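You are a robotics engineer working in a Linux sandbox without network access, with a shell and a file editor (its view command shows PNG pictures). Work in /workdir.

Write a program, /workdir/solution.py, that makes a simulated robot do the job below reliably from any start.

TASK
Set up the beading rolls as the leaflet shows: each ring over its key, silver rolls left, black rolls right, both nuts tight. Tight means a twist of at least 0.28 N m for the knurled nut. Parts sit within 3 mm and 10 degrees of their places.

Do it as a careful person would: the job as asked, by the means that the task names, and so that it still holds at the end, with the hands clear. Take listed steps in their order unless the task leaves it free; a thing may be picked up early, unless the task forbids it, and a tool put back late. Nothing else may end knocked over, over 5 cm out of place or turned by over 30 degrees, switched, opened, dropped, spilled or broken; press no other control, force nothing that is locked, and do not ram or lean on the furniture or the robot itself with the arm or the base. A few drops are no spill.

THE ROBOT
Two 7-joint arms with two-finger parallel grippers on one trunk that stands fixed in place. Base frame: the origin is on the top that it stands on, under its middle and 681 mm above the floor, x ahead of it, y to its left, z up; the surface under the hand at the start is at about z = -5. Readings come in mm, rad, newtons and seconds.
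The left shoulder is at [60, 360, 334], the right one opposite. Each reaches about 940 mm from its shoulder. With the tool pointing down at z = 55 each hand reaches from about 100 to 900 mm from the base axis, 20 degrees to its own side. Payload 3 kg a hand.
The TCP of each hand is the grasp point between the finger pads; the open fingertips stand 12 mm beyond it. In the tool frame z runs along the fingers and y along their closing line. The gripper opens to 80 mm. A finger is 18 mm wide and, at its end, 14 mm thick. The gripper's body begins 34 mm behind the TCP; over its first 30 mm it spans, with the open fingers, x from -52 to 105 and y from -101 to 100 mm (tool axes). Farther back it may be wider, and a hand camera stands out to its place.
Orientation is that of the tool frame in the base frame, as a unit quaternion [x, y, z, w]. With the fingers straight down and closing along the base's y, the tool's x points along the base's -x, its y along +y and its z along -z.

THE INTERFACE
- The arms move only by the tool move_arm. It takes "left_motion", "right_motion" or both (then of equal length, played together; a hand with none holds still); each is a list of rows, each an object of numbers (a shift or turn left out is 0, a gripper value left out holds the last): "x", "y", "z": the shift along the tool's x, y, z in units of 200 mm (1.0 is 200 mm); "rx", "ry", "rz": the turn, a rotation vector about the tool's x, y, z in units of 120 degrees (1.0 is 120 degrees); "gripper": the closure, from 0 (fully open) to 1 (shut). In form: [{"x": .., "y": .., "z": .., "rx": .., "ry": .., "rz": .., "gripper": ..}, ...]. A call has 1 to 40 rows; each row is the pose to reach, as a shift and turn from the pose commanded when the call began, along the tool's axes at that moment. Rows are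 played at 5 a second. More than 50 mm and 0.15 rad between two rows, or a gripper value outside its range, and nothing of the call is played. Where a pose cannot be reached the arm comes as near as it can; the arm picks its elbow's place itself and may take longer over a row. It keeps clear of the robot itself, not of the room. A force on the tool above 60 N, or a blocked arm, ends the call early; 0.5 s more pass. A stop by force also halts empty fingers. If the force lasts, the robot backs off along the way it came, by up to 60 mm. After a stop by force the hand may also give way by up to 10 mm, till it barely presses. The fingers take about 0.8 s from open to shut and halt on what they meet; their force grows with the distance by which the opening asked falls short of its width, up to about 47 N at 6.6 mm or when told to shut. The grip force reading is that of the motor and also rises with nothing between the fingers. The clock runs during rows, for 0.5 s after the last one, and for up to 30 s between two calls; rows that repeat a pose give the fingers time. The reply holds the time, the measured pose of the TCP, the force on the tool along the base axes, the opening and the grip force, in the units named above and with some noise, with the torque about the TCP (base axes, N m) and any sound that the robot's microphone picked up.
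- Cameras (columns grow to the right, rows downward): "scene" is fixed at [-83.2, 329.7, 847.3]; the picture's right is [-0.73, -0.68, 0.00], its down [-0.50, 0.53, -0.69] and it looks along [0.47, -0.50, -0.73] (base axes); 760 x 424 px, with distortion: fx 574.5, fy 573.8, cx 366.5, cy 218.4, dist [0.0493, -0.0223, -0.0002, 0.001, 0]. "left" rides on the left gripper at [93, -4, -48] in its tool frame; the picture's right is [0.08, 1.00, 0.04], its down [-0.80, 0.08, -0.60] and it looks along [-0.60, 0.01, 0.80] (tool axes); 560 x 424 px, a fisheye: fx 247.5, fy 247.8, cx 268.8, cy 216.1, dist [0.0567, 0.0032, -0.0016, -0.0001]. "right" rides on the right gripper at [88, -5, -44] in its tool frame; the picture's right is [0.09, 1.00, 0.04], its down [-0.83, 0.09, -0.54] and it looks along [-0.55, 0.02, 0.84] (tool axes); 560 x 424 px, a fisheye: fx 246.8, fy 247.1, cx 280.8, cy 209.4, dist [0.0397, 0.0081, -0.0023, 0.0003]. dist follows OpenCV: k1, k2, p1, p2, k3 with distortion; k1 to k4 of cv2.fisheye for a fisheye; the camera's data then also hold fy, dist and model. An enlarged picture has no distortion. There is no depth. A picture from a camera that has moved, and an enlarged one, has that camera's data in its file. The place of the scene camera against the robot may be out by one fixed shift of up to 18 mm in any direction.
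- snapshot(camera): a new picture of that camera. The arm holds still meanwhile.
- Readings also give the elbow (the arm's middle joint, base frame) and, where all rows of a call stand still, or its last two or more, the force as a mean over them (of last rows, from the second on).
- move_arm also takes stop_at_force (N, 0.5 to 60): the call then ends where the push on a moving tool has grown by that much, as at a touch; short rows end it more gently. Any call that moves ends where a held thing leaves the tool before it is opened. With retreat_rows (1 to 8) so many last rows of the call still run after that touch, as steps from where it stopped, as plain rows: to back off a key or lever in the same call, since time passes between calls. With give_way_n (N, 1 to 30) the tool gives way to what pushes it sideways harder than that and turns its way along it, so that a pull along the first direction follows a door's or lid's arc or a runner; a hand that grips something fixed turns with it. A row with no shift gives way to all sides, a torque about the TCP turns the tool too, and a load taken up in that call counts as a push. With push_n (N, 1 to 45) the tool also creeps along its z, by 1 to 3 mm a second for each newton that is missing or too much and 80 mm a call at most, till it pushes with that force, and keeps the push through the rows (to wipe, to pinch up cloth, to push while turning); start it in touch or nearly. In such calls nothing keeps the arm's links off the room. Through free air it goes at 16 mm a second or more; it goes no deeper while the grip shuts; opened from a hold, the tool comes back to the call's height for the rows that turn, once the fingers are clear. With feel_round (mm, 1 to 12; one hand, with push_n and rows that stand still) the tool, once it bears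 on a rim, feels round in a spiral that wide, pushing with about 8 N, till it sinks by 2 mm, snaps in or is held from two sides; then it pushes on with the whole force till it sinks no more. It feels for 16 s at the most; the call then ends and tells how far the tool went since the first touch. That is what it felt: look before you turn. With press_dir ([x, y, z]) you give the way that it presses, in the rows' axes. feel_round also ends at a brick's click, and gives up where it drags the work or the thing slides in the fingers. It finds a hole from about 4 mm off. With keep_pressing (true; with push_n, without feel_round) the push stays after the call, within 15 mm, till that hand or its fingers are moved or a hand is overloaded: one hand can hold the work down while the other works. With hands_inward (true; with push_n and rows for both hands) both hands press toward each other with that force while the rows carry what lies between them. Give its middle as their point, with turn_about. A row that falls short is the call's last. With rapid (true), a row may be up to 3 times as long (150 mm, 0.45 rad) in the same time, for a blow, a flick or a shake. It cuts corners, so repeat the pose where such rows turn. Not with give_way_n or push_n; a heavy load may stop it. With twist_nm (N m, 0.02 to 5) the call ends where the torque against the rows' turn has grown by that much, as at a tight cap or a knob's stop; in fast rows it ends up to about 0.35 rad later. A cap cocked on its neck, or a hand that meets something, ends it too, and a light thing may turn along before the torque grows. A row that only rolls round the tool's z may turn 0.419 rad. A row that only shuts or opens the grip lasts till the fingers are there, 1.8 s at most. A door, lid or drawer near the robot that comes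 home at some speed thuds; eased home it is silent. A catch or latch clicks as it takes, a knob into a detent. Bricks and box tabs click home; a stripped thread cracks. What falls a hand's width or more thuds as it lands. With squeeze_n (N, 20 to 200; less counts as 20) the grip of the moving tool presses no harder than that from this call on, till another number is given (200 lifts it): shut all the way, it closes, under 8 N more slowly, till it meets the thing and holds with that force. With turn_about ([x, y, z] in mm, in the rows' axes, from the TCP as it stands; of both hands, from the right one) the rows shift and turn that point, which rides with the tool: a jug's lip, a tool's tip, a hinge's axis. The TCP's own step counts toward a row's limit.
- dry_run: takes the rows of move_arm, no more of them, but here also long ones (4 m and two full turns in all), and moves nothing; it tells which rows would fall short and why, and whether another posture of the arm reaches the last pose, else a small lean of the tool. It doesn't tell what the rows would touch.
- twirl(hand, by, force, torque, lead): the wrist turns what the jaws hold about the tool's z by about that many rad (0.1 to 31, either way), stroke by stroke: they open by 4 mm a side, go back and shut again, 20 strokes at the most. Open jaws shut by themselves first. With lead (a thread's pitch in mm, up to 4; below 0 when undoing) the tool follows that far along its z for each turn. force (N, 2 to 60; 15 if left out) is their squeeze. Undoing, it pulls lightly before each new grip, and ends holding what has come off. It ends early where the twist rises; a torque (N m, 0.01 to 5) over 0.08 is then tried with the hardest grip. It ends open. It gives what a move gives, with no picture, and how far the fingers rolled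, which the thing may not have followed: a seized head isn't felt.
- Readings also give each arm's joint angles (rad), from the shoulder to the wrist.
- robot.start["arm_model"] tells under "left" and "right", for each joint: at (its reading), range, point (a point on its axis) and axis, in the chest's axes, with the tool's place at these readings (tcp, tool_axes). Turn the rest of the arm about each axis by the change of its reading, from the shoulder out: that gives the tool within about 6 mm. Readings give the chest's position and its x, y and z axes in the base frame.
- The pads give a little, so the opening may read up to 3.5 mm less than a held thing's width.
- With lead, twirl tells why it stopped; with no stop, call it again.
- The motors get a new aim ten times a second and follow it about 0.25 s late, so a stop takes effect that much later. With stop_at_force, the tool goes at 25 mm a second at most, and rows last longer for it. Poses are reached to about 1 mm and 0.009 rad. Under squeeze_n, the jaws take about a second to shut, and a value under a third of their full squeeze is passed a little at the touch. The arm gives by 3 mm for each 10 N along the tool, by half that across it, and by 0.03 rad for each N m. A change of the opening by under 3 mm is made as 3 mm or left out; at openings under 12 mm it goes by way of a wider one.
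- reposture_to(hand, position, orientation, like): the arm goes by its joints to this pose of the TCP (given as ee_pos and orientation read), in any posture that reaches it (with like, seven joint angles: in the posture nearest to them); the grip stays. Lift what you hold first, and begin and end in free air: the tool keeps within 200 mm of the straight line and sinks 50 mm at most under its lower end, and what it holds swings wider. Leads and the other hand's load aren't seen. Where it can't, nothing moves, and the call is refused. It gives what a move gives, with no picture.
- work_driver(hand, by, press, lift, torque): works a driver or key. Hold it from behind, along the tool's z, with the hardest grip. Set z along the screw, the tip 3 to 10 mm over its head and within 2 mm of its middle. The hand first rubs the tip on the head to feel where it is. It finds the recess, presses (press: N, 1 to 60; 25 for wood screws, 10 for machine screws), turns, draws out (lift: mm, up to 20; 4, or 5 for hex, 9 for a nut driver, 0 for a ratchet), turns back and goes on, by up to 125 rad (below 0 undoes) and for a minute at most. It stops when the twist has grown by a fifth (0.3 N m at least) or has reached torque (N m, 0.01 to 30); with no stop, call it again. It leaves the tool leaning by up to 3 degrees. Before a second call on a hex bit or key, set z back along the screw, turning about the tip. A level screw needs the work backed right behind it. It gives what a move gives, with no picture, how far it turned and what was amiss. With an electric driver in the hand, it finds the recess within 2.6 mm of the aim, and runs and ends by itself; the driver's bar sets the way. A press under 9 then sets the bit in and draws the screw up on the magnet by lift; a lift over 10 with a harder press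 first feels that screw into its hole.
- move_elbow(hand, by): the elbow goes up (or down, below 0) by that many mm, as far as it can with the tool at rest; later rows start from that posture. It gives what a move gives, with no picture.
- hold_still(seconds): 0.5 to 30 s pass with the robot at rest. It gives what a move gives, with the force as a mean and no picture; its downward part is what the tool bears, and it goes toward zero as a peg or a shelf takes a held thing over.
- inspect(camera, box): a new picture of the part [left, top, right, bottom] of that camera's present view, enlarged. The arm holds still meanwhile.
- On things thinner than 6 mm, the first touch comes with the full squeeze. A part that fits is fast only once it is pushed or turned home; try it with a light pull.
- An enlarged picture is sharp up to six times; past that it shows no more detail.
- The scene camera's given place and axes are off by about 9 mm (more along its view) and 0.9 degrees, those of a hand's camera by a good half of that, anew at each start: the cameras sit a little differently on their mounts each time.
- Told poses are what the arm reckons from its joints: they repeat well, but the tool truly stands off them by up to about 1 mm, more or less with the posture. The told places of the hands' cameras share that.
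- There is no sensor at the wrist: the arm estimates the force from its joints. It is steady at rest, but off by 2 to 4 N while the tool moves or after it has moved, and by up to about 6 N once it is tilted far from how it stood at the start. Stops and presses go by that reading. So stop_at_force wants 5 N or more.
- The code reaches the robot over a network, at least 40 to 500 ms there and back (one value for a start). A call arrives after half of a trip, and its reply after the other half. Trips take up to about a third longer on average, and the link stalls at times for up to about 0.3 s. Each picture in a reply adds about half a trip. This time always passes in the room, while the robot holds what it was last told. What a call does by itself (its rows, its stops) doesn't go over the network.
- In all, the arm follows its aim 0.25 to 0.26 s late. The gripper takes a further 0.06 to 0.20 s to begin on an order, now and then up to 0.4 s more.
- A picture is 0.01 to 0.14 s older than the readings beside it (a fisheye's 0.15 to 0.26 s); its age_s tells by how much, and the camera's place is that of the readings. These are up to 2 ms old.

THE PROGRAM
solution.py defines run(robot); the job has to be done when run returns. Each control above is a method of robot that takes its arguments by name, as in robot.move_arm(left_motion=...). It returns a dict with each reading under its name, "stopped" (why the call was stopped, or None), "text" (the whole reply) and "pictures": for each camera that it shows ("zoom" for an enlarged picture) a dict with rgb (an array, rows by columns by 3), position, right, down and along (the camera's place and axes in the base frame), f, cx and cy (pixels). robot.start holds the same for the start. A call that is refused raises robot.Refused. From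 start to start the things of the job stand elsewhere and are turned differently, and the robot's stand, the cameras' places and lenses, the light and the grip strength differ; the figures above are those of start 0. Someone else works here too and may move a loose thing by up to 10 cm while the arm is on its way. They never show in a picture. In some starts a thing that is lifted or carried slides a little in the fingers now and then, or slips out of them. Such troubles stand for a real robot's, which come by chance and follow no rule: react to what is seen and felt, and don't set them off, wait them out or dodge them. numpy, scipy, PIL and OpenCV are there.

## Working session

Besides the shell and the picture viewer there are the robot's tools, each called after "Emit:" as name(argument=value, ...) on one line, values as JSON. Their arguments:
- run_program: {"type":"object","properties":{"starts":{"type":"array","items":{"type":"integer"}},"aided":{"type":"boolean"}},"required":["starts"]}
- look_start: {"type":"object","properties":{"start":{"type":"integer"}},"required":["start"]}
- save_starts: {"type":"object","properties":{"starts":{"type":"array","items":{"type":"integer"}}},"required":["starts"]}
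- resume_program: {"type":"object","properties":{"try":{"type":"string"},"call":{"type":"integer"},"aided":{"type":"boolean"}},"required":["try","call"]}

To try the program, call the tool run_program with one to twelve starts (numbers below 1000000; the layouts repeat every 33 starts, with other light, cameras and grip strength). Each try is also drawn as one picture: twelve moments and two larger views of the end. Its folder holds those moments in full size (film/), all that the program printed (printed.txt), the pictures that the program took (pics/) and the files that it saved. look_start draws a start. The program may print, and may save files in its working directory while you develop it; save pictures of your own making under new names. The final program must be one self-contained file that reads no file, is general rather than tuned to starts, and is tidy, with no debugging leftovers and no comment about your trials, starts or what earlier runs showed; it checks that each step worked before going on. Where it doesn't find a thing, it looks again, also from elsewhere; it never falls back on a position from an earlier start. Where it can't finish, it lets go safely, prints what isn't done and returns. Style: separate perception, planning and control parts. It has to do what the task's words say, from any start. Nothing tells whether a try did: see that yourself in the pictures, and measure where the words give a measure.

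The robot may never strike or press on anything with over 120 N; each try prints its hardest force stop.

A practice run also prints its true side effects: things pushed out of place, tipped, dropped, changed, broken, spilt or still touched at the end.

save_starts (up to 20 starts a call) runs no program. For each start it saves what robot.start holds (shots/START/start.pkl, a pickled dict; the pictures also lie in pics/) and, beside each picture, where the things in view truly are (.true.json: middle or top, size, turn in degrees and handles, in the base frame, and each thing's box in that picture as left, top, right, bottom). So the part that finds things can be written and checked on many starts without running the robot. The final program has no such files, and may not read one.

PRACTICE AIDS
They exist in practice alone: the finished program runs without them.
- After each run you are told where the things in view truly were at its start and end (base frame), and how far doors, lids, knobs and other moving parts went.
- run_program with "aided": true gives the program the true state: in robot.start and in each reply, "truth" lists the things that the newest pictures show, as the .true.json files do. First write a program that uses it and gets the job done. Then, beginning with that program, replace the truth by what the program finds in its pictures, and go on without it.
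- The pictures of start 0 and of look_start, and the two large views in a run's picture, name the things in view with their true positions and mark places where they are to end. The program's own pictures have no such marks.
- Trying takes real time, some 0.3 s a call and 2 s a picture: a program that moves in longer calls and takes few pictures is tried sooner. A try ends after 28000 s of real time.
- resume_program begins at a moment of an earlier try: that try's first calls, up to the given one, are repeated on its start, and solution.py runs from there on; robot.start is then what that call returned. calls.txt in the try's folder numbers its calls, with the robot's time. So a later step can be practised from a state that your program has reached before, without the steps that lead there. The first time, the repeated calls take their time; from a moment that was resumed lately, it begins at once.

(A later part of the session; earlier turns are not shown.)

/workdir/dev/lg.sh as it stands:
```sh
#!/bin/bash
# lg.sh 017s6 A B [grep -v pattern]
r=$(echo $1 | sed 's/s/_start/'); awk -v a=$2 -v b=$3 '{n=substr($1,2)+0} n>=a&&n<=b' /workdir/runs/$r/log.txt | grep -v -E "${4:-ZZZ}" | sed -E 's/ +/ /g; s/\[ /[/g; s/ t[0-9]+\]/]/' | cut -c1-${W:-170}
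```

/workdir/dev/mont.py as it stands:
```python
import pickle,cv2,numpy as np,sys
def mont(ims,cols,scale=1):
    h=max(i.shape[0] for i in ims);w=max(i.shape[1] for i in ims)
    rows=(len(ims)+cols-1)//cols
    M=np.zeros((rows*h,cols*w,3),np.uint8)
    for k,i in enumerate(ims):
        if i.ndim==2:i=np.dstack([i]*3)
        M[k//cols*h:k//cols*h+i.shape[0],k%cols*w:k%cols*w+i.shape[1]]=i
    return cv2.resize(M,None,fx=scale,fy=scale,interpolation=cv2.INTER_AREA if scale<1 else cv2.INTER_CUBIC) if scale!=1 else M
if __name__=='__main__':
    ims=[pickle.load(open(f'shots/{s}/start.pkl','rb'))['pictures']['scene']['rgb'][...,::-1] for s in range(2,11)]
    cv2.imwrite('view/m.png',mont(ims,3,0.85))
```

View /workdir/view/m.png

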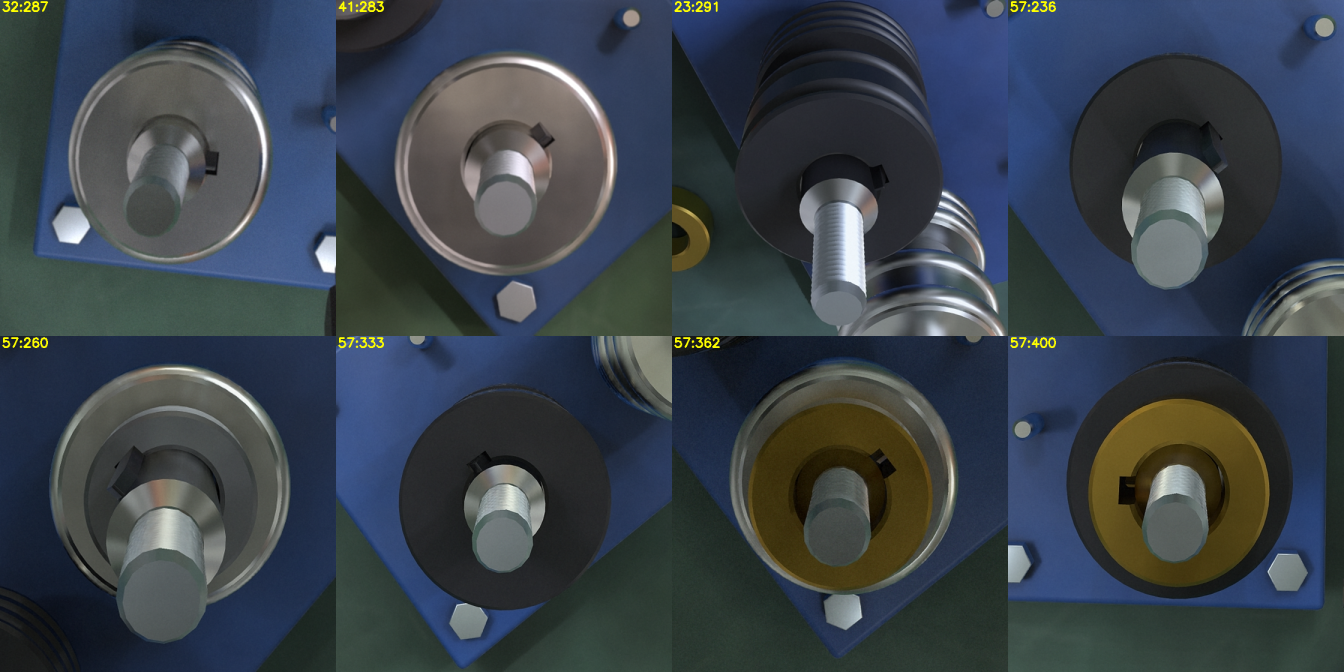

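```bash
cd /workdir && cat src/56_nuts.py; W=230 dev/lg.sh 030s57 450 560 ' way | hop ' | head -60
```

```text
class NutDriver:
    """Turns a nut that a hand holds on its thread: by rolling the wrist, or by swinging a leaning hand round it."""

    TIGHT, FIRM = 0.36, 0.6  # N m

    def __init__(self, rig, planner, hold, seat, pitch):
        self.rig, self.planner, self.pitch = rig, planner, pitch
        self.hand, self.grip, self.kind = hold.hand, hold.grip, hold.kind
        top = (rig.pose(self.hand) @ self.grip.inverse()).p
        self.centre = np.r_[top[:2], seat.pose.p[2]]
        self.level = top[2] - seat.pose.p[2]
        self.leans = np.pi - hold.grip.tilt > 3 * DEG

    def tighten(self):
        """Runs the nut down and then turns it as firmly as the pads allow; tells whether it got tight."""
        tight = self.swing_down() if self.leans else "torque asked" in self.twirl(1, self.TIGHT)
        self.level = 0.0
        tight = tight or self.stroke(0.7, self.TIGHT, 0.02)
        return self.stroke(0.7, self.FIRM, 0.02) or tight

    def undo(self):
        """Ends with the nut off its thread and in the fingers."""
        if not self.leans:
            self.twirl(-1, 2 * self.FIRM)
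        if self.leans or self.rig.opening(self.hand) > 2 * self.kind.radius + 2:
            self.rig.set_opening(self.hand, release_opening(self.kind))
            raise Hopeless("the nut neither goes home nor comes off")

    def twirl(self, sense, torque):
        """Twirls till the robot stops or the pads creep off the nut, and tells why the robot stopped."""
        rig, hand = self.rig, self.hand
        for _ in range(6):
            before = rig.pose(hand).p[2]
            reply = rig.call("twirl", hand=hand, by=31 * sense, lead=self.pitch * sense, torque=torque)
            rig.aim[hand] = rig.pose(hand)
            log('twirl', rig.pose(hand).p - self.centre - self.grip.p[2] * UP, rig.force(hand), rig.opening(hand)) #dev
            if reply["stopped"] or sense * (rig.pose(hand).p[2] - before) > 1.5:
                return reply["stopped"] or ""
        return ""

    def swing(self, by, level, **options):
        """Swings the hand round the shaft to where it holds a nut at this level; tells why it stopped, or None."""
        nut = self.rig.aim[self.hand] @ self.grip.inverse()
        heights = np.linspace(nut.p[2], self.centre[2] + level, 5)
        arc = [Pose((*self.centre[:2], heights[k]), rot_z(nut.yaw + by * k / 4)) @ self.grip for k in range(1, 5)]
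        return self.rig.move(self.hand, *arc, **options)

    def stroke(self, reach, twist, pace):
        """Grips the nut anew and turns it, pressing lightly; tells whether the twist rose by that much."""
        rig, hand = self.rig, self.hand
        rig.set_opening(hand, release_opening(self.kind) + 3)
        ahead, back = self.planner.swivel_range(hand, self.centre)
        self.swing(np.clip(reach + ahead, 0, back), self.level, turn=0.14)
        if rig.set_opening(hand, 0) < 2 * self.kind.radius - 6:
            rig.set_opening(hand, release_opening(self.kind))
            raise Slipped("the nut has left its thread")
        before, ahead = rig.pose(hand).p[2], max(self.planner.swivel_range(hand, self.centre)[0], -reach)
        stopped = self.swing(ahead, self.level + ahead * self.pitch / (2 * np.pi) - 1, turn=pace, twist_nm=twist)
        self.level = max(self.level + rig.pose(hand).p[2] - before, 0)
        log('stroke', ahead, twist, bool(stopped), self.level, rig.force(hand), rig.torque(hand)) #dev
        return bool(stopped)

    def swing_down(self):
        """Turns the nut stroke by stroke; tells whether it came to resist several times running."""
        resisted = 0
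        for _ in range(90):
            resisted = (resisted + 1) * self.stroke(2.4, self.TIGHT, 0.1)
            if resisted == 3:
                return True
        return False
[454] measure knurled nut [-0.15 0.28 0.24] dz 0.24 dyaw 0.0 q 0.76
[456] grasp -1.38
[457] approach right [272.78 -406.54 171.62] cost 0.46 [-0.14 -0.37 -0.07 2.77 -0.03 1.44 0. ]
[461] held [0.38 -0.18 0.4 ] [-0.19 -0.08 0.01] q 0.58
[461] tip [3.18 -1.83 0. ] 0.12
[463] move_arm {'stopped': 'stopped in row 7 (right hand): the force on the tool changed by as much as was asked'}
[464] move_arm {'stopped': 'stopped in row 3 (right hand): it sank and bears again, or is held from two sides', 'the right tool went since the first touch': [0.0, 0.0, 0.0]}
[464] nut on tip [-0.35 -0.34 12.71] [0.6 -1.3 0.9] [-0.14 -0.28 -0.06 2.79 -0.03 1.33 -0. ]
[468] stroke -1.85 0.36 False 12.11 [-1.2 -1.5 7.2] [-0.15 -0.03 0.09]
[472] move_arm {'stopped': 'stopped in row 17 (right hand): the torque grew by the amount asked'}
[472] stroke -1.85 0.36 True 11.61 [1.7 0.2 1.8] [-0.15 0.08 0.22]
[476] stroke -1.85 0.36 False 10.91 [2. -0.7 5.2] [-0.08 0.34 0.19]
[480] stroke -1.85 0.36 False 10.41 [2.4 1.5 5.4] [-0.02 0.12 0.09]
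[484] stroke -1.85 0.36 False 9.91 [2.9 1.2 4.4] [-0.11 0.13 0.09]
[488] move_arm {'stopped': 'stopped in row 18 (right hand): the torque grew by the amount asked'}
[488] stroke -1.85 0.36 True 9.51 [2.3 -0.8 1.3] [0.06 0.23 0.14]
[492] stroke -1.85 0.36 False 9.01 [1.2 3.9 6.6] [-0.17 0.14 0.18]
[496] stroke -1.85 0.36 False 8.31 [-0.4 -0.1 7.6] [-0.28 0.05 0. ]
[500] stroke -1.85 0.36 False 7.81 [0.8 3.3 6.2] [-0.04 0.05 0.01]
[504] stroke -1.8 0.36 False 7.31 [0.7 4.9 7.3] [-0.12 0.07 0.13]
[508] stroke -1.85 0.36 False 6.71 [-0.1 4.6 9.6] [0.02 0.32 0.01]
[512] stroke -1.85 0.36 False 6.01 [2.6 0.3 5.4] [-0.05 0.14 0.08]
[516] stroke -1.85 0.36 False 5.61 [0.9 -0.6 6.5] [0.01 -0.02 0.09]
[520] stroke -1.85 0.36 False 4.81 [-2.3 2.8 10.5] [0.15 0.07 0.18]
[524] move_arm {'stopped': 'stopped in row 18 (right hand): the torque grew by the amount asked'}
[524] stroke -1.8 0.36 True 4.41 [0.6 -1.2 2.8] [-0.03 0.02 0.1 ]
[528] move_arm {'stopped': 'stopped in row 20 (right hand): the torque grew by the amount asked'}
[528] stroke -1.8 0.36 True 3.91 [1.1 0.1 2. ] [-0.08 0.07 -0.01]
[532] move_arm {'stopped': 'stopped in row 18 (right hand): the torque grew by the amount asked'}
[532] stroke -1.8 0.36 True 3.41 [2.1 0. 1.6] [-0.09 0.09 0.23]
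[536] stroke -0.7 0.6 False 0 [1.7 0.8 5.9] [0.08 0.15 0.06]
[540] SEATED left knurled nut [-0.86 1.64 9.86] q 0.39
[540] NOTE take back
[543] grasp -0.68
[546] real 961.86 cpu 97.26
```

```bash
cd /workdir && W=200 dev/lg.sh 030s34 244 322 | head -50; W=200 dev/lg.sh 030s34 323 600 | sed -E 's/^\[[0-9]+\] //' | cut -c1-60 | sort | uniq -c | sort -rn | head -8; cat src/42_router.py
```

```text
[244] dry_run {'right hand would fall short': "row 27, 28, 29 (row 27: the arm would meet the robot's body; short by 8.0 mm and 0.017 rad; no clear posture reaches the last pose from here; it does wit
[245] dry_run {'right hand would fall short': "row 12, 13, 14 (row 12: the arm would meet the robot's body; short by 8.0 mm and 0.017 rad; no clear posture reaches the last pose from here; it does wit
[246] dry_run {'right hand would fall short': "row 12, 13, 14 (row 12: the arm would meet the robot's body; short by 8.0 mm and 0.017 rad; no clear posture reaches the last pose from here; it does wit
[247] hop right 1 0.05 [-0.65 -0.79 0.7 2.26 0.46 2. -0.55]
[248] dry_run {'right hand would fall short': "row 12, 13, 14 (row 12: the arm would meet the robot's body; short by 12.0 mm and 0.017 rad; no clear posture reaches the last pose from here; it does wi
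[249] dry_run {'right hand would fall short': "row 12, 13, 14 (row 12: the arm would meet the robot's body; short by 12.0 mm and 0.017 rad; no clear posture reaches the last pose from here; it does wi
[250] dry_run {'right hand would fall short': "row 12, 13, 14 (row 12: the arm would meet the robot's body; short by 12.0 mm and 0.017 rad; no clear posture reaches the last pose from here; it does wi
[251] dry_run {'right hand would fall short': "row 12, 13, 14 (row 12: the arm would meet the robot's body; short by 12.0 mm and 0.017 rad; no clear posture reaches the last pose from here; it does wi
[252] dry_run {'right hand would fall short': "row 12, 13, 14 (row 12: the arm would meet the robot's body; short by 12.0 mm and 0.017 rad; no clear posture reaches the last pose from here; it does wi
[253] dry_run {'right hand would fall short': "row 12, 13, 14 (row 12: the arm would meet the robot's body; short by 12.0 mm and 0.017 rad; no clear posture reaches the last pose from here; it does wi
[254] dry_run {'right hand would fall short': "row 12, 13, 14 (row 12: the arm would meet the robot's body; short by 12.0 mm and 0.017 rad; no clear posture reaches the last pose from here; it does wi
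[255] dry_run {'right hand would fall short': "row 12, 13, 14 (row 12: the arm would meet the robot's body; short by 12.0 mm and 0.017 rad; no clear posture reaches the last pose from here; it does wi
[256] dry_run {'right hand would fall short': "row 12, 13, 14 (row 12: the arm would meet the robot's body; short by 12.0 mm and 0.017 rad; no clear posture reaches the last pose from here; it does wi
[257] dry_run {'right hand would fall short': "row 12, 13, 14 (row 12: the arm would meet the robot's body; short by 12.0 mm and 0.017 rad; no clear posture reaches the last pose from here; it does wi
[257] BLOCKED <run_path>.Blocked: the right arm found no way
[257] approach right [169.48 -321.3 14.16] cost 9.97 [-1.7 0.77 1.36 2.97 -0.73 1.26 0.75]
[259] hop right 2 0.03 [-1.72 0.87 2.4 2.3 -0.48 1.61 0.96]
[260] dry_run {'right hand would fall short': "row 14, 15, 16, 17 (row 14: the arm would meet the robot's body; short by 10.0 mm and 0.0 rad; no clear posture reaches the last pose from here; it does 
[261] dry_run {'right hand would fall short': "row 13, 14, 15 (row 13: the arm would meet the robot's body; short by 32.0 mm and 0.052 rad; no clear posture reaches the last pose from here; it does wi
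[262] dry_run {'right hand would fall short': "row 13, 14, 15 (row 13: the arm would meet the robot's body; short by 32.0 mm and 0.052 rad; no clear posture reaches the last pose from here; it does wi
[263] dry_run {'right hand would fall short': "row 13, 14, 15 (row 13: the arm would meet the robot's body; short by 32.0 mm and 0.052 rad; no clear posture reaches the last pose from here; it does wi
[264] dry_run {'right hand would fall short': "row 13, 14, 15 (row 13: the arm would meet the robot's body; short by 32.0 mm and 0.052 rad; no clear posture reaches the last pose from here; it does wi
[265] dry_run {'right hand would fall short': "row 13, 14, 15 (row 13: the arm would meet the robot's body; short by 32.0 mm and 0.052 rad; no clear posture reaches the last pose from here; it does wi
[266] hop right 1 0.02 [-1.77 0.84 2.3 2.2 -0.43 1.73 0.85]
[267] dry_run {'right hand would fall short': "row 15, 16, 17 (row 15: the arm would meet the robot's body; short by 33.0 mm and 0.052 rad; no clear posture reaches the last pose from here; it does wi
[268] dry_run {'right hand would fall short': "row 13, 14, 15 (row 13: the arm would meet the robot's body; short by 29.0 mm and 0.052 rad; no clear posture reaches the last pose from here; it does wi
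[269] dry_run {'right hand would fall short': "row 13, 14, 15 (row 13: the arm would meet the robot's body; short by 29.0 mm and 0.052 rad; no clear posture reaches the last pose from here; it does wi
[270] dry_run {'right hand would fall short': "row 13, 14, 15 (row 13: the arm would meet the robot's body; short by 29.0 mm and 0.052 rad; no clear posture reaches the last pose from here; it does wi
[271] dry_run {'right hand would fall short': "row 13, 14, 15 (row 13: the arm would meet the robot's body; short by 29.0 mm and 0.052 rad; no clear posture reaches the last pose from here; it does wi
[272] dry_run {'right hand would fall short': "row 13, 14, 15 (row 13: the arm would meet the robot's body; short by 29.0 mm and 0.052 rad; no clear posture reaches the last pose from here; it does wi
[273] dry_run {'right hand would fall short': "row 14, 15, 16 (row 14: the arm would meet the robot's body; short by 22.0 mm and 0.0 rad; no clear posture reaches the last pose from here; it does with
[274] dry_run {'right hand would fall short': "row 13, 14, 15 (row 13: the arm would meet the robot's body; short by 29.0 mm and 0.052 rad; no clear posture reaches the last pose from here; it does wi
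[275] dry_run {'right hand would fall short': "row 13, 14, 15 (row 13: the arm would meet the robot's body; short by 29.0 mm and 0.052 rad; no clear posture reaches the last pose from here; it does wi
[276] dry_run {'right hand would fall short': "row 13, 14, 15 (row 13: the arm would meet the robot's body; short by 29.0 mm and 0.052 rad; no clear posture reaches the last pose from here; it does wi
[277] dry_run {'right hand would fall short': "row 13, 14, 15 (row 13: the arm would meet the robot's body; short by 29.0 mm and 0.052 rad; no clear posture reaches the last pose from here; it does wi
[277] BLOCKED <run_path>.Blocked: the right arm found no way
[277] approach right [170.39 -317.83 21.13] cost 10.13 [-0.79 -0.07 0.97 3. 0.25 1.08 0.27]
[278] dry_run {'right hand would fall short': "row 13, 14, 15, 16 (row 13: the arm would meet the robot's body; short by 11.0 mm and 0.017 rad; no clear posture reaches the last pose from here)"}
[279] dry_run {'right hand would fall short': "row 13, 14, 15, 16, 17 (row 13: the arm would meet the robot's body; short by 12.0 mm and 0.017 rad; no clear posture reaches the last pose from here)"}
[280] dry_run {'right hand would fall short': "row 16, 17, 18, 19 (row 16: the arm would meet the robot's body; short by 33.0 mm and 0.035 rad; no clear posture reaches the last pose from here)"}
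[281] dry_run {'right hand would fall short': "row 15, 16, 17, 18 (row 15: the arm would meet the robot's body; short by 9.0 mm and 0.017 rad; no clear posture reaches the last pose from here)"}
[282] dry_run {'right hand would fall short': "row 15, 16, 17, 18 (row 15: the arm would meet the robot's body; short by 34.0 mm and 0.035 rad; no clear posture reaches the last pose from here)"}
[285] hop right 3 0.05 [-0.6 -0.82 0.66 2.31 0.45 1.7 0.21]
[286] dry_run {'right hand would fall short': "row 14, 15, 16, 17 (row 14: the arm would meet the robot's body; short by 17.0 mm and 0.035 rad; no clear posture reaches the last pose from here)"}
[287] dry_run {'right hand would fall short': "row 11, 12, 13, 14 (row 11: the arm would meet the robot's body; short by 4.0 mm and 0.0 rad; no clear posture reaches the last pose from here)"}
[288] dry_run {'right hand would fall short': "row 11, 12, 13, 14 (row 11: the arm would meet the robot's body; short by 4.0 mm and 0.0 rad; no clear posture reaches the last pose from here)"}
[289] dry_run {'right hand would fall short': "row 11, 12, 13, 14 (row 11: the arm would meet the robot's body; short by 4.0 mm and 0.0 rad; no clear posture reaches the last pose from here)"}
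[290] dry_run {'right hand would fall short': "row 11, 12, 13, 14 (row 11: the arm would meet the robot's body; short by 4.0 mm and 0.0 rad; no clear posture reaches the last pose from here)"}
[291] dry_run {'right hand would fall short': "row 11, 12, 13, 14 (row 11: the arm would meet the robot's body; short by 4.0 mm and 0.0 rad; no clear posture reaches the last pose from here)"}
[292] hop right 1 0.02 [-0.42 -0.93 0.54 2.4 0.42 1.83 -0.39]
     34 BLOCKED <run_path>.Blocked: the right arm found no way
     17 dry_run {'right hand would fall short': "row 11, 12, 13, 14 
     17 dry_run {'right hand would fall short': "row 10, 11, 12, 13 
     13 TROUBLE Blocked('no arm gets there')
      8 dry_run {'right hand would fall short': "row 16, 17, 18 (row
      8 dry_run {'right hand would fall short': "row 15, 16, 17, 18 
      8 dry_run {'right hand would fall short': "row 13, 14, 15 (row
      8 dry_run {'right hand would fall short': "row 12, 13, 14 (row

# ======================================================================================
# Planning: ways through the room
# ======================================================================================

ALOFT = 430.0  # with the tool this high an arm is over all things and may change its posture freely


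def pose_numbers(pose):
    """A tool pose as place, lean from the vertical and yaw, so that it can be turned either way round."""
    back = -pose.R[:, 2]
    lean = unit(np.cross(UP, back)) * np.arccos(np.clip(back[2], -1, 1))
    return np.r_[pose.p, lean[:2], Pose(R=from_rotvec(-lean) @ pose.R @ rot_y(np.pi)).yaw]


def poses_of(numbers):
    return numbers[..., :3], from_rotvec(numbers[..., 3:] * [1, 1, 0]) @ tool_axes(numbers[..., 5])


def leg_lengths(corners):
    """The lengths between corners, a turn counting as 250 mm for each rad."""
    legs = np.diff(corners, axis=-2)
    return np.maximum(np.linalg.norm(legs[..., :3], axis=-1), 250 * np.linalg.norm(legs[..., 3:], axis=-1))


@dataclass
class Way:
    """Straight tool moves through four corners (pose numbers), and the posture in which they end."""
    corners: np.ndarray
    posture: np.ndarray

    def poses(self, step):
        counts = np.ceil(leg_lengths(self.corners) / step - 0.02).astype(int)
        legs = [np.linspace(a, b, count + 1)[1:] for a, b, count in zip(self.corners, self.corners[1:], counts)]
        return [Pose(*poses_of(numbers)) for numbers in [*np.concatenate(legs)[:-1], self.corners[-1]]]


class Router:
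    """Finds ways of straight tool moves near the bench, and joint routes between postures aloft."""

    def __init__(self, planner):
        self.planner = planner
        self.random = np.random.default_rng(0)

    def best_way(self, hand, q, corners, balls, then=(), limit=np.inf, gap=TRAVEL_GAP):
        """The best of several ways from q that is free and ends in a posture that costs less than `limit`."""
        planner, arm = self.planner, self.planner.arms[hand]
        legs = [np.linspace(corners[:, i], corners[:, i + 1], count, False, axis=1) for i, count in enumerate((9, 22, 9))]
        numbers = np.concatenate(legs + [corners[:, 3:]], 1)
        p, R = poses_of(numbers)
        postures = arm.trace(np.tile(q, (len(p), 1)), p, R)
        sound = ((arm.slack(postures).min(1) > min(LEAST_SLACK, arm.slack(q)) - 0.02)
                 & (np.abs(np.diff(postures, axis=1)).max((1, 2)) < 0.4)
                 & (np.linalg.norm(arm.chain(postures)[3] - p, axis=-1)[:, 1:].max(1) < 2))
        ending = planner.posture_cost(hand, postures[:, -1], [(pose.p, pose.R) for pose in then])
        cost = ending + 0.3 * arm.strain(postures).max(1) + (leg_lengths(corners).sum(1) + p[..., 2].mean(1)) / 400
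        gone = np.pad(np.cumsum(leg_lengths(numbers), 1), ((0, 0), (1, 0)))
        for i in sorted(np.flatnonzero(sound & (ending < limit)), key=cost.__getitem__):
            leeway = 0.25 * np.maximum(np.array([gone[i], gone[i, -1] - gone[i]]) - 40, 0) - 2

            def enough(room):
                return (room >= np.minimum((room[[0, -1], None] + leeway).min(0), gap)).all()

            if (enough(planner.tool_gap(hand, p[i], R[i], balls)) and enough(planner.arm_gap(hand, postures[i]))
                    and self.is_foreseeable(arm, numbers[i], postures[i])):
                return Way(corners[i], postures[i, -1])
        return None

    def is_foreseeable(self, arm, numbers, postures):
        """Whether the elbow takes the same course in finer steps from slightly different postures."""
        finer = np.concatenate([*np.linspace(numbers[:-1], numbers[1:], 3, False, axis=1), numbers[-1:]])
        starts = postures[0] + self.random.normal(0, 0.006, (4, 7))
        again = arm.trace(starts, *poses_of(finer[None]))[:, ::3]
        return np.linalg.norm(arm.chain(again)[1] - arm.chain(postures)[1], axis=-1).max() < 20

    def scattered(self, starts, ends, spread):
        """Ways from starts to ends with two corners at random between them."""
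        count = len(starts)
        shares = self.random.uniform(0, 1, (count, 2, 3)) ** 3 * 0.7
        shares = np.repeat(np.abs(shares - [[0], [1]]), (3, 2, 1), axis=2)
        inner = starts[:, None] + shares * (ends - starts)[:, None]
        inner += self.random.normal(0, spread, inner.shape) * self.random.uniform(0, 1, (count, 2, 1)) * [1, 1, 0, 0.002, 0.002, 0.004]
        lowest = np.maximum(starts[:, 2], ends[:, 2])[:, None]
        level = lowest + self.random.uniform(0, 1, (count, 1)) ** 2 * np.maximum(ALOFT + 50 - lowest, 0)
        inner[..., 2] += (level - inner[..., 2]) * np.minimum(self.random.uniform(0, 1.6, (count, 2)), 1)
        return np.concatenate([starts[:, None], inner, ends[:, None]], 1)

    def ways_to(self, hand, q, start, goal, balls, then=(), limit=np.inf):
        """Ways from the posture q, with the tool at `start`, to a tool pose; the plainest first."""
        a, b = pose_numbers(start), pose_numbers(goal)
        turn = wrap(b[5] - a[5])
        ends = np.array([np.r_[b[:5], a[5] + t] for t in (turn, turn, turn - np.copysign(2 * np.pi, turn))] * 25)
        for spread, gap in ((0, TRAVEL_GAP), (80, TRAVEL_GAP), (150, TRAVEL_GAP), (100, 15), (180, 15)):
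            corners = self.scattered(np.tile(a, (len(ends), 1)), ends, spread)
            corners[0] = a, a, ends[0], ends[0]
            way = self.best_way(hand, q, corners, balls, then, limit, gap)
            if way:
                yield way

    def ways_up(self, hand, q, start, balls):
        """Ways from the posture q, with the tool at `start`, to any pose aloft; the plainest first."""
        starts = np.tile(pose_numbers(start), (75, 1))
        middle = np.r_[self.planner.arms[hand].shoulder[:2] * [1, 0.6] + [360, 0], ALOFT, 0, 0, 0]
        for spread, gap in ((0, TRAVEL_GAP), (80, TRAVEL_GAP), (150, TRAVEL_GAP), (100, 15), (180, 15), (60, 6), (150, 6)):
            ends = starts + (middle - starts) * self.random.uniform(0, 1, (len(starts), 1)) * [1, 1, 0, 1, 1, 0]
            ends += self.random.normal(0, spread, ends.shape) * [0.5, 0.5, 0, 0, 0, 0.005]
            ends[:, 2] = ALOFT + 10
            way = self.best_way(hand, q, self.scattered(starts, ends, spread), balls, gap=gap)
            if way and self.planner.tool_gap(hand, *poses_of(way.corners[-1]), balls) > TRAVEL_GAP:
                yield way

    def step_clear(self, hand, q, start, balls):
        """A tool pose near `start` that is higher or leaves the arm more room."""
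        arm = self.planner.arms[hand]
        p, R = poses_of(pose_numbers(start.raised(15)) + self.random.uniform(-1, 1, (200, 6)) * [25, 25, 15, 0.06, 0.06, 0.1])
        q = arm.follow(np.tile(q, (len(p), 1)), p, R)
        room = np.minimum(self.planner.tool_gap(hand, p, R, balls), self.planner.arm_gap(hand, q))
        best = np.argmax(np.minimum(room, 60) + 0.2 * p[:, 2] + 200 * np.minimum(arm.slack(q), 0.15))
        return Pose(p[best], R[best])

    def route_aloft(self, hand, start, goal, balls, roundabout=False):
        """Postures to go through, joints moving evenly between them, to get to `goal`; None if none are found."""
        arm = self.planner.arms[hand]

        def room(q):
            axes, _, _, tcp = arm.chain(q)
            gap = np.minimum(self.planner.arm_gap(hand, q), self.planner.tool_gap(hand, tcp, axes[6], balls))
            return np.minimum(gap, tcp[:, 2] - ALOFT + 60)

        wanted = min(room(np.array([start, goal])).min(), TRAVEL_GAP) - 2
        for attempt in range(int(roundabout), 120):
            blend = self.random.dirichlet([1, 1, 1], 7).T * [start, goal, PARKED]
            via = np.clip(blend.sum(0) + self.random.normal(0, attempt / 200, 7), arm.low + 0.1, arm.high - 0.1)
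            stops = [start, via, goal] if attempt else [start, goal]
            if all(room(np.linspace(a, b, 50)).min() >= wanted for a, b in zip(stops, stops[1:])):
                return [q for a, b in zip(stops, stops[1:]) for q in self.nearly_straight(arm, a, b)]
        return None

    def nearly_straight(self, arm, a, b):
        """Splits a joint move till the tool keeps near a straight line in each piece, as reposture_to wants."""
        tcp = arm.chain(np.linspace(a, b, 21))[3]
        stray = np.linalg.norm(tcp[:, None] - segment(tcp[0], tcp[-1], 21), axis=-1).min(1).max()
        if stray < 150 and tcp[:, 2].min() > min(tcp[0, 2], tcp[-1, 2]) - 30:
            return [b]
        return self.nearly_straight(arm, a, (a + b) / 2) + self.nearly_straight(arm, (a + b) / 2, b)
```

```bash
cd /workdir && cat src/40_planner.py; sed -n 1,129p src/30_room.py; sed -n 70,90p dev/lib.py; cat dev/p3.py
```

```text
# ======================================================================================
# Planning: room for the arms, and their postures
# ======================================================================================

HAND_BALLS = np.array(
    [(x, y, -46, 14) for x in (-8, 8) for y in np.linspace(-90, 90, 11)]
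    + [(0, y, -78, 27) for y in np.linspace(-78, 78, 7)]
    + [(0, y, -118, 26) for y in (-78, -50, 50, 78)]
    + [(-41, y, z, 18) for y in (-10, 10) for z in (-55, -70)]
    + [(92, -2, -66, 27), (62, 0, -80, 11), (44, 0, -86, 11)]
    + [(0, 0, z, 48) for z in (-128, -160, -192, -222)], float)

ARM_BALLS = [
    (0, "shoulder", [(0, 70, 0, 62), (0, -70, 0, 62), (0, -35, -80, 62)]),
    (2, "shoulder", [(0, 0, 115, 72), (0, 0, 195, 62), (40, 30, 260, 62)]),
    (3, "elbow", [(0, 55, 0, 58), (0, -55, 0, 58), (-60, -20, 65, 62), (-82, 0, 140, 60)]),
    (4, "wrist", [(0, 10, -190, 58), (0, 65, -130, 45), (0, 90, -65, 42), (0, 80, 0, 55)]),
    (5, "wrist", [(0, 0, 0, 55), (-45, 0, 0, 50)])]
NEAR_SHOULDER, NEAR_WRIST = slice(0, 4), slice(-4, None)

PARKED = np.array([0, -0.6, 0, 1.6, 0, 1.7, 0.0])
TRAVEL_GAP = 25.0
LEAST_SLACK = 0.03


def finger_balls(opening):
    half = opening / 2
    return np.array([(x, s * (half + out), z, r) for s in (-1, 1) for x in (-3.5, 3.5)
                     for out, z, r in ((7, 5, 7.5), (7, -5, 7.5), (16, -17, 8), (20, -28, 8))], float)


def place_balls(balls, p, R):
    """The middles of balls, given in a frame, for a batch of poses of that frame."""
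    return p[..., None, :] + balls[:, :3] @ np.swapaxes(R, -1, -2)


class Planner:
    """Chooses postures that keep an arm off the room, the other arm and itself."""

    def __init__(self, arms, room, joints_of):
        self.arms = arms
        self.room = room
        self.joints_of = joints_of
        self.resting = {hand: self.body_balls(hand, joints_of(hand)) for hand in HANDS}
        self.barred = {hand: [] for hand in HANDS}

    def arm_balls(self, hand, q):
        arm = self.arms[hand]
        axes, elbow, wrist, tcp = arm.chain(q)
        origins = {"shoulder": np.broadcast_to(arm.shoulder, elbow.shape), "elbow": elbow, "wrist": wrist}
        links = [(np.array(balls) * [1, arm.sense[0], 1, 1], origins[at], axes[i]) for i, at, balls in ARM_BALLS]
        middles = np.concatenate([place_balls(*link) for link in links], -2)
        return middles, np.concatenate([link[0][:, 3] for link in links]), tcp, axes[6]

    def body_balls(self, hand, q):
        """A few large balls that hold the whole arm with its hand."""
        hand_balls = np.array([(0, 60, -65, 65), (0, -60, -65, 65), (0, 0, -25, 55), (85, 0, -66, 38),
                               (0, 0, -140, 60), (0, 0, -215, 55)], float)
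        middles, radii, tcp, axes = self.arm_balls(hand, q)
        return np.concatenate([middles, place_balls(hand_balls, tcp, axes)], -2), np.r_[radii, hand_balls[:, 3]]

    def note_resting(self, hand):
        """Notes the posture in which an arm waits while the other one works."""
        self.resting[hand] = self.body_balls(hand, self.joints_of(hand))

    def distance_to_robot(self, hand, points):
        """The distance to the mast and to the other arm with its pedestal, less the margin that the robot keeps."""
        other = other_hand(hand)
        middles, radii = self.resting[other]
        square = (points ** 2).sum(-1)[..., None] - 2 * points @ middles.T + (middles ** 2).sum(-1)
        gaps = [(np.sqrt(np.maximum(square, 0)) - radii).min(-1) - 10]
        gaps += [solid.distance(points) - 32 for solid in pedestal_solids(self.arms[other].shoulder)]
        return np.minimum.reduce(gaps + [solid.distance(points) for solid in MAST_SOLIDS])

    def distance(self, hand, points, ignore=()):
        gap = np.minimum(self.room.distance(points, ignore), self.distance_to_robot(hand, points))
        for solid in pedestal_solids(self.arms[hand].shoulder):
            gap = np.minimum(gap, solid.distance(points) - 8)
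        return gap

    def tool_gap(self, hand, p, R, balls, ignore=()):
        """The room round balls that ride with the tool, for a batch of tool poses."""
        return (self.distance(hand, place_balls(balls, p, R), ignore) - balls[:, 3]).min(-1)

    def arm_gap(self, hand, q):
        """The room round the links of an arm, and between its hand and its shoulder."""
        middles, radii, tcp, axes = self.arm_balls(hand, q.reshape(-1, 7))
        outer = np.minimum(self.room.distance(middles[:, 4:]), self.distance_to_robot(hand, middles[:, 4:]))
        wrist = self.distance(hand, middles[:, NEAR_WRIST]) - radii[NEAR_WRIST]
        far = np.concatenate([middles[:, NEAR_WRIST], place_balls(HAND_BALLS[22:], tcp, axes)], 1)
        far_radii = np.r_[radii[NEAR_WRIST], HAND_BALLS[22:, 3]]
        own = np.linalg.norm(far[:, :, None] - middles[:, None, NEAR_SHOULDER], axis=-1)
        own = (own - far_radii[:, None] - radii[NEAR_SHOULDER]).min((1, 2))
        return np.minimum.reduce([(outer - radii[4:]).min(-1), wrist.min(-1), own + 10]).reshape(q.shape[:-1])

    def course(self, hand, q, then):
        """The postures that follow from q through the poses `then`, and the greatest strain on the way."""
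        arm, stages, sound = self.arms[hand], [q], True
        for p, R in then:
            stages.append(arm.follow(stages[-1], p, R))
            sound &= (np.linalg.norm(arm.chain(stages[-1])[3] - p, axis=-1) < 1) & (np.abs(stages[-1] - stages[-2]).max(-1) < 0.6)
        stages = np.array(stages)
        return stages, np.where(sound & (arm.slack(stages).min(0) > LEAST_SLACK), arm.strain(stages).max(0), np.inf)

    def crowding(self, hand, stages):
        gap = self.arm_gap(hand, stages).min(0)
        return np.where(gap > 8, 4 * np.exp(-np.maximum(gap, 0) / 20), np.inf)

    def posture_cost(self, hand, q, then=()):
        """How awkward postures are, with those in the poses `then` that follow; infinite if they won't do."""
        stages, strain = self.course(hand, q, then)
        return strain + self.crowding(hand, stages)

    def best_postures(self, hand, p, R, then=()):
        """For each pose the best posture from which the straight moves `then` can follow, and its cost."""
        best, cost = np.zeros((len(p), 7)), np.full(len(p), np.inf)
        q, index = self.arms[hand].postures(p, R, samples=int(np.clip(4000 / len(p), 48, 360)))
        if not len(q):
            return best, cost
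        stages, strain = self.course(hand, q, [(next_p[index], next_R[index]) for next_p, next_R in then])
        for barred in self.barred[hand]:
            strain[np.abs(q - barred).max(-1) < 0.5] = np.inf
        for _ in range(12):
            order = np.flatnonzero(strain < cost[index] - 0.3)
            if not len(order):
                break
            order = order[np.argsort(strain[order])]
            poses, first = np.unique(index[order], return_index=True)
            tried = np.full((len(p), 7), np.inf)
            tried[poses] = q[order[first]]
            each = strain[order[first]] + self.crowding(hand, stages[:, order[first]])
            better = each < cost[poses]
            best[poses[better]], cost[poses[better]] = tried[poses[better]], each[better]
            strain[np.abs(q - tried[index]).max(-1) < 0.25] = np.inf
        return best, cost

    def swivel_range(self, hand, centre):
        """How far an arm can swing its tool, either way from where it is, round an upright axis through a point."""
        arm, limits = self.arms[hand], []
        tool = Pose(centre).inverse() @ arm.pose(self.joints_of(hand))
        for step in (-0.05, 0.05):
            q, turn = self.joints_of(hand), 0.0
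            while abs(turn) < 2.4:
                pose = Pose(centre, rot_z(turn + step)) @ tool
                q, before = arm.follow(q, pose.p, pose.R), q
                if (arm.slack(q) < min(0.12, arm.slack(before)) or np.abs(q - before).max() > 0.15
                        or self.arm_gap(hand, q) < 6 or self.tool_gap(hand, pose.p, pose.R, HAND_BALLS) < 6):
                    break
                turn += step
            limits.append(turn)
        return limits

    def look_postures(self, hand, mount, eyes, target, balls, yaws=None):
        """Postures, best first with their costs, that put the camera at one of `eyes`, facing `target`."""
        yaws = np.arange(-180, 180, 20) * DEG if yaws is None else yaws
        sight = mount.R @ [0, -np.sin(SIGHT_RISE), np.cos(SIGHT_RISE)]
        upright = tool_axes(np.asarray(yaws), np.arctan2(-sight[0], sight[2]))
        p, R = [], []
        for eye in eyes:
            swing = Rotation.align_vectors([unit(np.subtract(target, eye))], [-UP])[0].as_matrix()
            R.append(swing @ upright)
            p.append(eye - R[-1] @ mount.p)
        p, R = np.concatenate(p), np.concatenate(R)
        preference = np.repeat(np.arange(len(eyes)), len(yaws)) * 0.05
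        roomy = self.tool_gap(hand, p, R, balls) > TRAVEL_GAP
        if not roomy.any():
            return []
        q, cost = self.best_postures(hand, p[roomy], R[roomy])
        cost += preference[roomy] + 0.25 * np.abs(q - self.joints_of(hand)).max(-1)
        return [(cost[i], q[i]) for i in np.argsort(cost) if np.isfinite(cost[i])]



# ======================================================================================
# Perception: what stands in the way
# ======================================================================================

class Room:
    """The bench, its walls and the things on it.

    The base and the parts are solids. Other things are not told apart: all space up to their
    greatest height counts as taken until a camera has seen the mat through it.
    """

    CELL = 8.0
    LOW, HIGH = np.array([-72.0, -1104.0, 0.0]), np.array([960.0, 720.0, 320.0])

    def __init__(self, shoulders):
        steps = [np.arange(low, high, self.CELL, dtype=np.float32) for low, high in zip(self.LOW, self.HIGH)]
        self.cells = np.stack(np.meshgrid(*steps, indexing="ij"), -1)
        self.unseen = np.ones(self.cells.shape[:3], bool)
        self.sights = {}
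        self.mounts = [mount_solid(shoulder) for shoulder in shoulders]
        self.robot = MAST_SOLIDS + [solid for shoulder in shoulders for solid in pedestal_solids(shoulder)]
        self.robot += [replace(mount, radius=20, top=12) for mount in self.mounts]
        self.fixed, self.mounted, self.loose, self.mistaken = [], [], [], []
        self.bench_z = 0.0
        self.walls = [(np.array([1.0, 0, 0]), 560.0), (np.array([0, -1.0, 0]), 500.0)]
        self.excused_below = np.zeros(self.cells.shape[:2])
        self.excused_below[self.cells[:, :, 0, 0] < 20] = np.inf
        for solid in self.mounts + MAST_SOLIDS:
            self.excuse(solid, 60, np.inf)
        self.update()

    def excuse(self, solid, margin, headroom):
        """Notes that what hides the mat round a solid is that solid itself."""
        near = solid.distance_in_plan(self.cells[:, :, 0]) < margin
        self.excused_below[near] = np.maximum(self.excused_below[near], solid.top + headroom)

    def add_fixture(self, fixture):
        self.bench_z = fixture.bench_z
        self.fixed = fixture.solids()
        self.excuse(fixture.plate, 12, np.inf)
        self.excuse(fixture.plate, 32, 40)

    def add(self, part):
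        """Notes a loose part; nothing else can stand where it stands."""
        self.loose.append(part)
        self.mistaken = [other for other in self.mistaken if other.solid.distance_in_plan(part.pose.p) > part.kind.radius]

    def carve(self, view, palette):
        """Frees the cells through which a view shows the mat or a part that stands on it."""
        mat = cv2.medianBlur((palette.share(view, "mat") > 0.5).astype(np.uint8), 5)
        for part in self.loose:
            paint_hull(mat, view, part.pose.apply(part.kind.hull(4)), 1)
        mat[open_pixels(view) < 0.5] = 0
        mat[[0, -1]] = mat[:, [0, -1]] = 0
        inside = cv2.distanceTransform(mat, cv2.DIST_L2, 3) / view.lens.focal[0]

        def shows_mat(points):
            local = view.pose.local(points)
            return view.sample(inside, view.lens.pixels(local)) * local[..., 2] > 0.6 * self.CELL

        self.unseen[self.unseen] = ~shows_mat(self.cells[self.unseen])
        self.mistaken = [part for part in self.mistaken if not shows_mat(part.pose.p[None])[0]]
        ground = self.cells[:, :, 0]
        steepness = unit(view.pose.p - ground)[..., 2] * seen_in(view, ground, 8)
        self.sights[tuple(view.told.p)] = steepness.astype(np.float32), shows_mat(ground)

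    def forget_views(self):
        self.unseen[:], self.sights = True, {}

    def mat_votes(self):
        """Where on the bench one of the steepest views shows the mat, and where one of them does not."""
        if not self.sights:
            return np.zeros(self.cells.shape[:2], bool), np.ones(self.cells.shape[:2], bool)
        steepness, shown = (np.array(stack) for stack in zip(*self.sights.values()))
        among_steepest = steepness >= np.maximum(np.sort(steepness, 0)[-3:][0], 0.85 * steepness.max(0))
        return (among_steepest & shown).any(0), (among_steepest & ~shown).any(0)

    def find_walls(self):
        """Fences the far and the right side off along the mat as far as it has been seen, leaning in for safety."""
        bare, covered = self.mat_votes()
        mat = ndimage.binary_opening(bare & ~covered, iterations=3)
        labels, _ = ndimage.label(ndimage.binary_dilation(mat, iterations=4))
        points = self.cells[:, :, 0][mat & (labels == np.bincount(labels[mat]).argmax())]
        normals = circle(1, 0, (about(15, 5) - [[0], [90]]).ravel() * DEG)
        self.walls = [(normal + 0.04 * UP, np.sort(points @ normal)[-8] + 2 * self.CELL) for normal in normals]

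    def update(self):
        """Works out the distance to the taken cells: those that rise from where the mat is covered."""
        covered = ndimage.binary_dilation(self.mat_votes()[1], iterations=2)
        for part in self.loose:
            self.excuse(part.solid, 8, 16)
        taken = self.unseen & covered[..., None] & (self.cells[..., 2] >= self.excused_below[..., None])
        for level in range(4, taken.shape[2]):
            taken[:, :, level] &= ndimage.binary_dilation(taken[:, :, level - 2:level].any(2))
        self.heights = np.where(taken, self.cells[..., 2], -1).max(2)
        levels = np.arange(self.cells.shape[2] + 16) * self.CELL
        self.field = ndimage.distance_transform_edt(levels > self.heights[..., None]).astype(np.float32) * self.CELL

    def distance_to_walls(self, points):
        normals, distances = map(np.array, zip(*self.walls))
        return (distances - points @ normals.T).min(-1)

    def in_plain_sight(self, eye, points):
        """Which of these points near the bench nothing known would hide from an eye, nor lie close behind."""
        slope = (eye - points) / (eye - points)[:, 2:]
        rays = points + slope * (self.bench_z + np.r_[4:60:8, 60:320:14][:, None] - points[:, 2])[..., None]
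        gaps = [self.distance(rays, (BENCH, *self.mistaken))] + [solid.distance(rays) for solid in self.robot]
        return np.min(gaps, (0, 1)) > 5

    def distance(self, points, ignore=()):
        """The distance from each point to the nearest thing, leaving out the parts in `ignore`."""
        index = np.moveaxis((points - self.LOW) / self.CELL, -1, 0)
        beyond = np.maximum(np.maximum(self.LOW - points, points - self.HIGH), 0).max(-1)
        gap = np.maximum(ndimage.map_coordinates(self.field, index, order=1, mode="nearest"), beyond)
        gap = np.minimum(gap, self.distance_to_walls(points))
        if BENCH not in ignore:
            gap = np.minimum(gap, points[..., 2] - self.bench_z)
        parts = self.mounted + self.loose + self.mistaken
        solids = self.mounts + self.fixed + [part.solid for part in parts if part not in ignore]
        for solid in solids:
            near = (points[..., 2] < solid.top + 100) & (np.abs(points[..., :2] - solid.centre[:2]).max(-1) < solid.reach + 100)
            if near.any():
                gap[near] = np.minimum(gap[near], solid.distance(points[near]))
        return gap


BENCH = "the bench top"

def calls(run,a,b):
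    for n,name,kw,r in records(rundir(run),False):
        if a<=n<=b:
            h=kw.get('hand') or kw.get('camera') or ('left' if 'left_motion' in kw else 'right')
            print(n,name[:7],h,np.array(kw['like']) if 'like' in kw else '',np.round(kw['position']) if 'like' in kw else '','->',np.array(r.get(h+'_joint angles',[])),np.round(r.get(h+'_ee_pos',[])),r.get('refused') or (r.get('stopped') or '')[:90])
def job_at(run,n=None):
    """a Job restored from the last checkpoint at or before call n, with the readings of call n"""
    import gzip,re
    run=rundir(run);N=sorted(int(re.search(r'state(\d+)',f)[1]) for f in glob.glob(run+'/state*.gz'));n=n or N[-1]
    for k,name,kw,r in records(run,False):
        if k==0: R=_R();R.start=r;job=Job(R)
        elif k<=n and name not in('inspect','dry_run'): job.rig.readings.update(r)
    restore(job,pickle.load(gzip.open(run+f'/state{max(x for x in N if x<=n)}.gz')))
    for h in HANDS: job.rig.aim[h]=job.rig.pose(h);job.mover.planner.resting[h]=job.mover.planner.body_balls(h,PARKED)
    return job
def resumed_views(run,base,ns):
    """job (from the base run's last checkpoint) and views of a resumed or whole run"""
    import re
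    job=job_at(base,min(int(re.search(r'state(\d+)',f)[1]) for f in glob.glob(rundir(base)+'/state*.gz')));rig=job.rig;V={}
    for n,name,kw,r in records(rundir(run),ns):
        if name=='inspect':
__name__='x';exec(open('/workdir/dev/p2.py').read())
def why(job,p,grips):
    pl=job.mover.planner;P,R=stacked([p.pose@g for g in grips])
    for h in HANDS:
        lv=P+np.linspace(0,HOVER,4)[:,None,None]*UP
        gf=pl.tool_gap(h,lv,R,finger_balls(approach_opening(p.kind)),(BENCH,p)).min(0);gh=pl.tool_gap(h,lv,R,HAND_BALLS,(BENCH,p)).min(0)
        ok=(gf>1)&(gh>4);q,ix=pl.arms[h].postures(P+HOVER*UP,R,120);o=f'  {h} finger {gf.max():.0f} hand {gh.max():.0f} roomy {ok.sum()}/{len(ok)} reach {len(set(ix))}'
        if len(q):
            st,c=pl.course(h,q,[(P[ix]+35*UP,R[ix]),(P[ix],R[ix])]);f=np.isfinite(c);o+=f' course {len(set(ix[f]))}'
            if f.any():
                ag=np.concatenate([pl.arm_gap(h,x).min(0) for x in np.array_split(st[:,f],f.sum()//500+1,1)]);m=np.minimum(ag-8,np.minimum(gh-4,gf-1)[ix[f]]);b=m.argmax();i=ix[f][b]
                o+=f' best: arm {ag[b]:.0f} hand {gh[i]:.0f} fing {gf[i]:.0f} strain {c[f][b]:.1f} q {q[f][b]} z {R[i][:,2]}'
        print(o)
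def case(s,name,near=None):
    if isinstance(s,str):
        job=job_at(s)
    else: job=fake(s)
    r=job.room;N=[k.name for L in LEAFLET_RINGS for k in L]+[BRIDGE.name,NUT.name,GUIDE.name];r.loose=[p for p in r.loose if N.index(p.kind.name)>=N.index(name)]
    return job,min((p for p in r.loose if p.kind.name==name),key=lambda p:np.linalg.norm(p.pose.p[:2]-(near or 0)))
CASES=[(9,'rim guide'),(23,'short spacer',[88,38]),(28,'steady bridge'),('017_start7','rim guide'),(1,'short spacer',[172,-322]),(28,'rim guide')]
```

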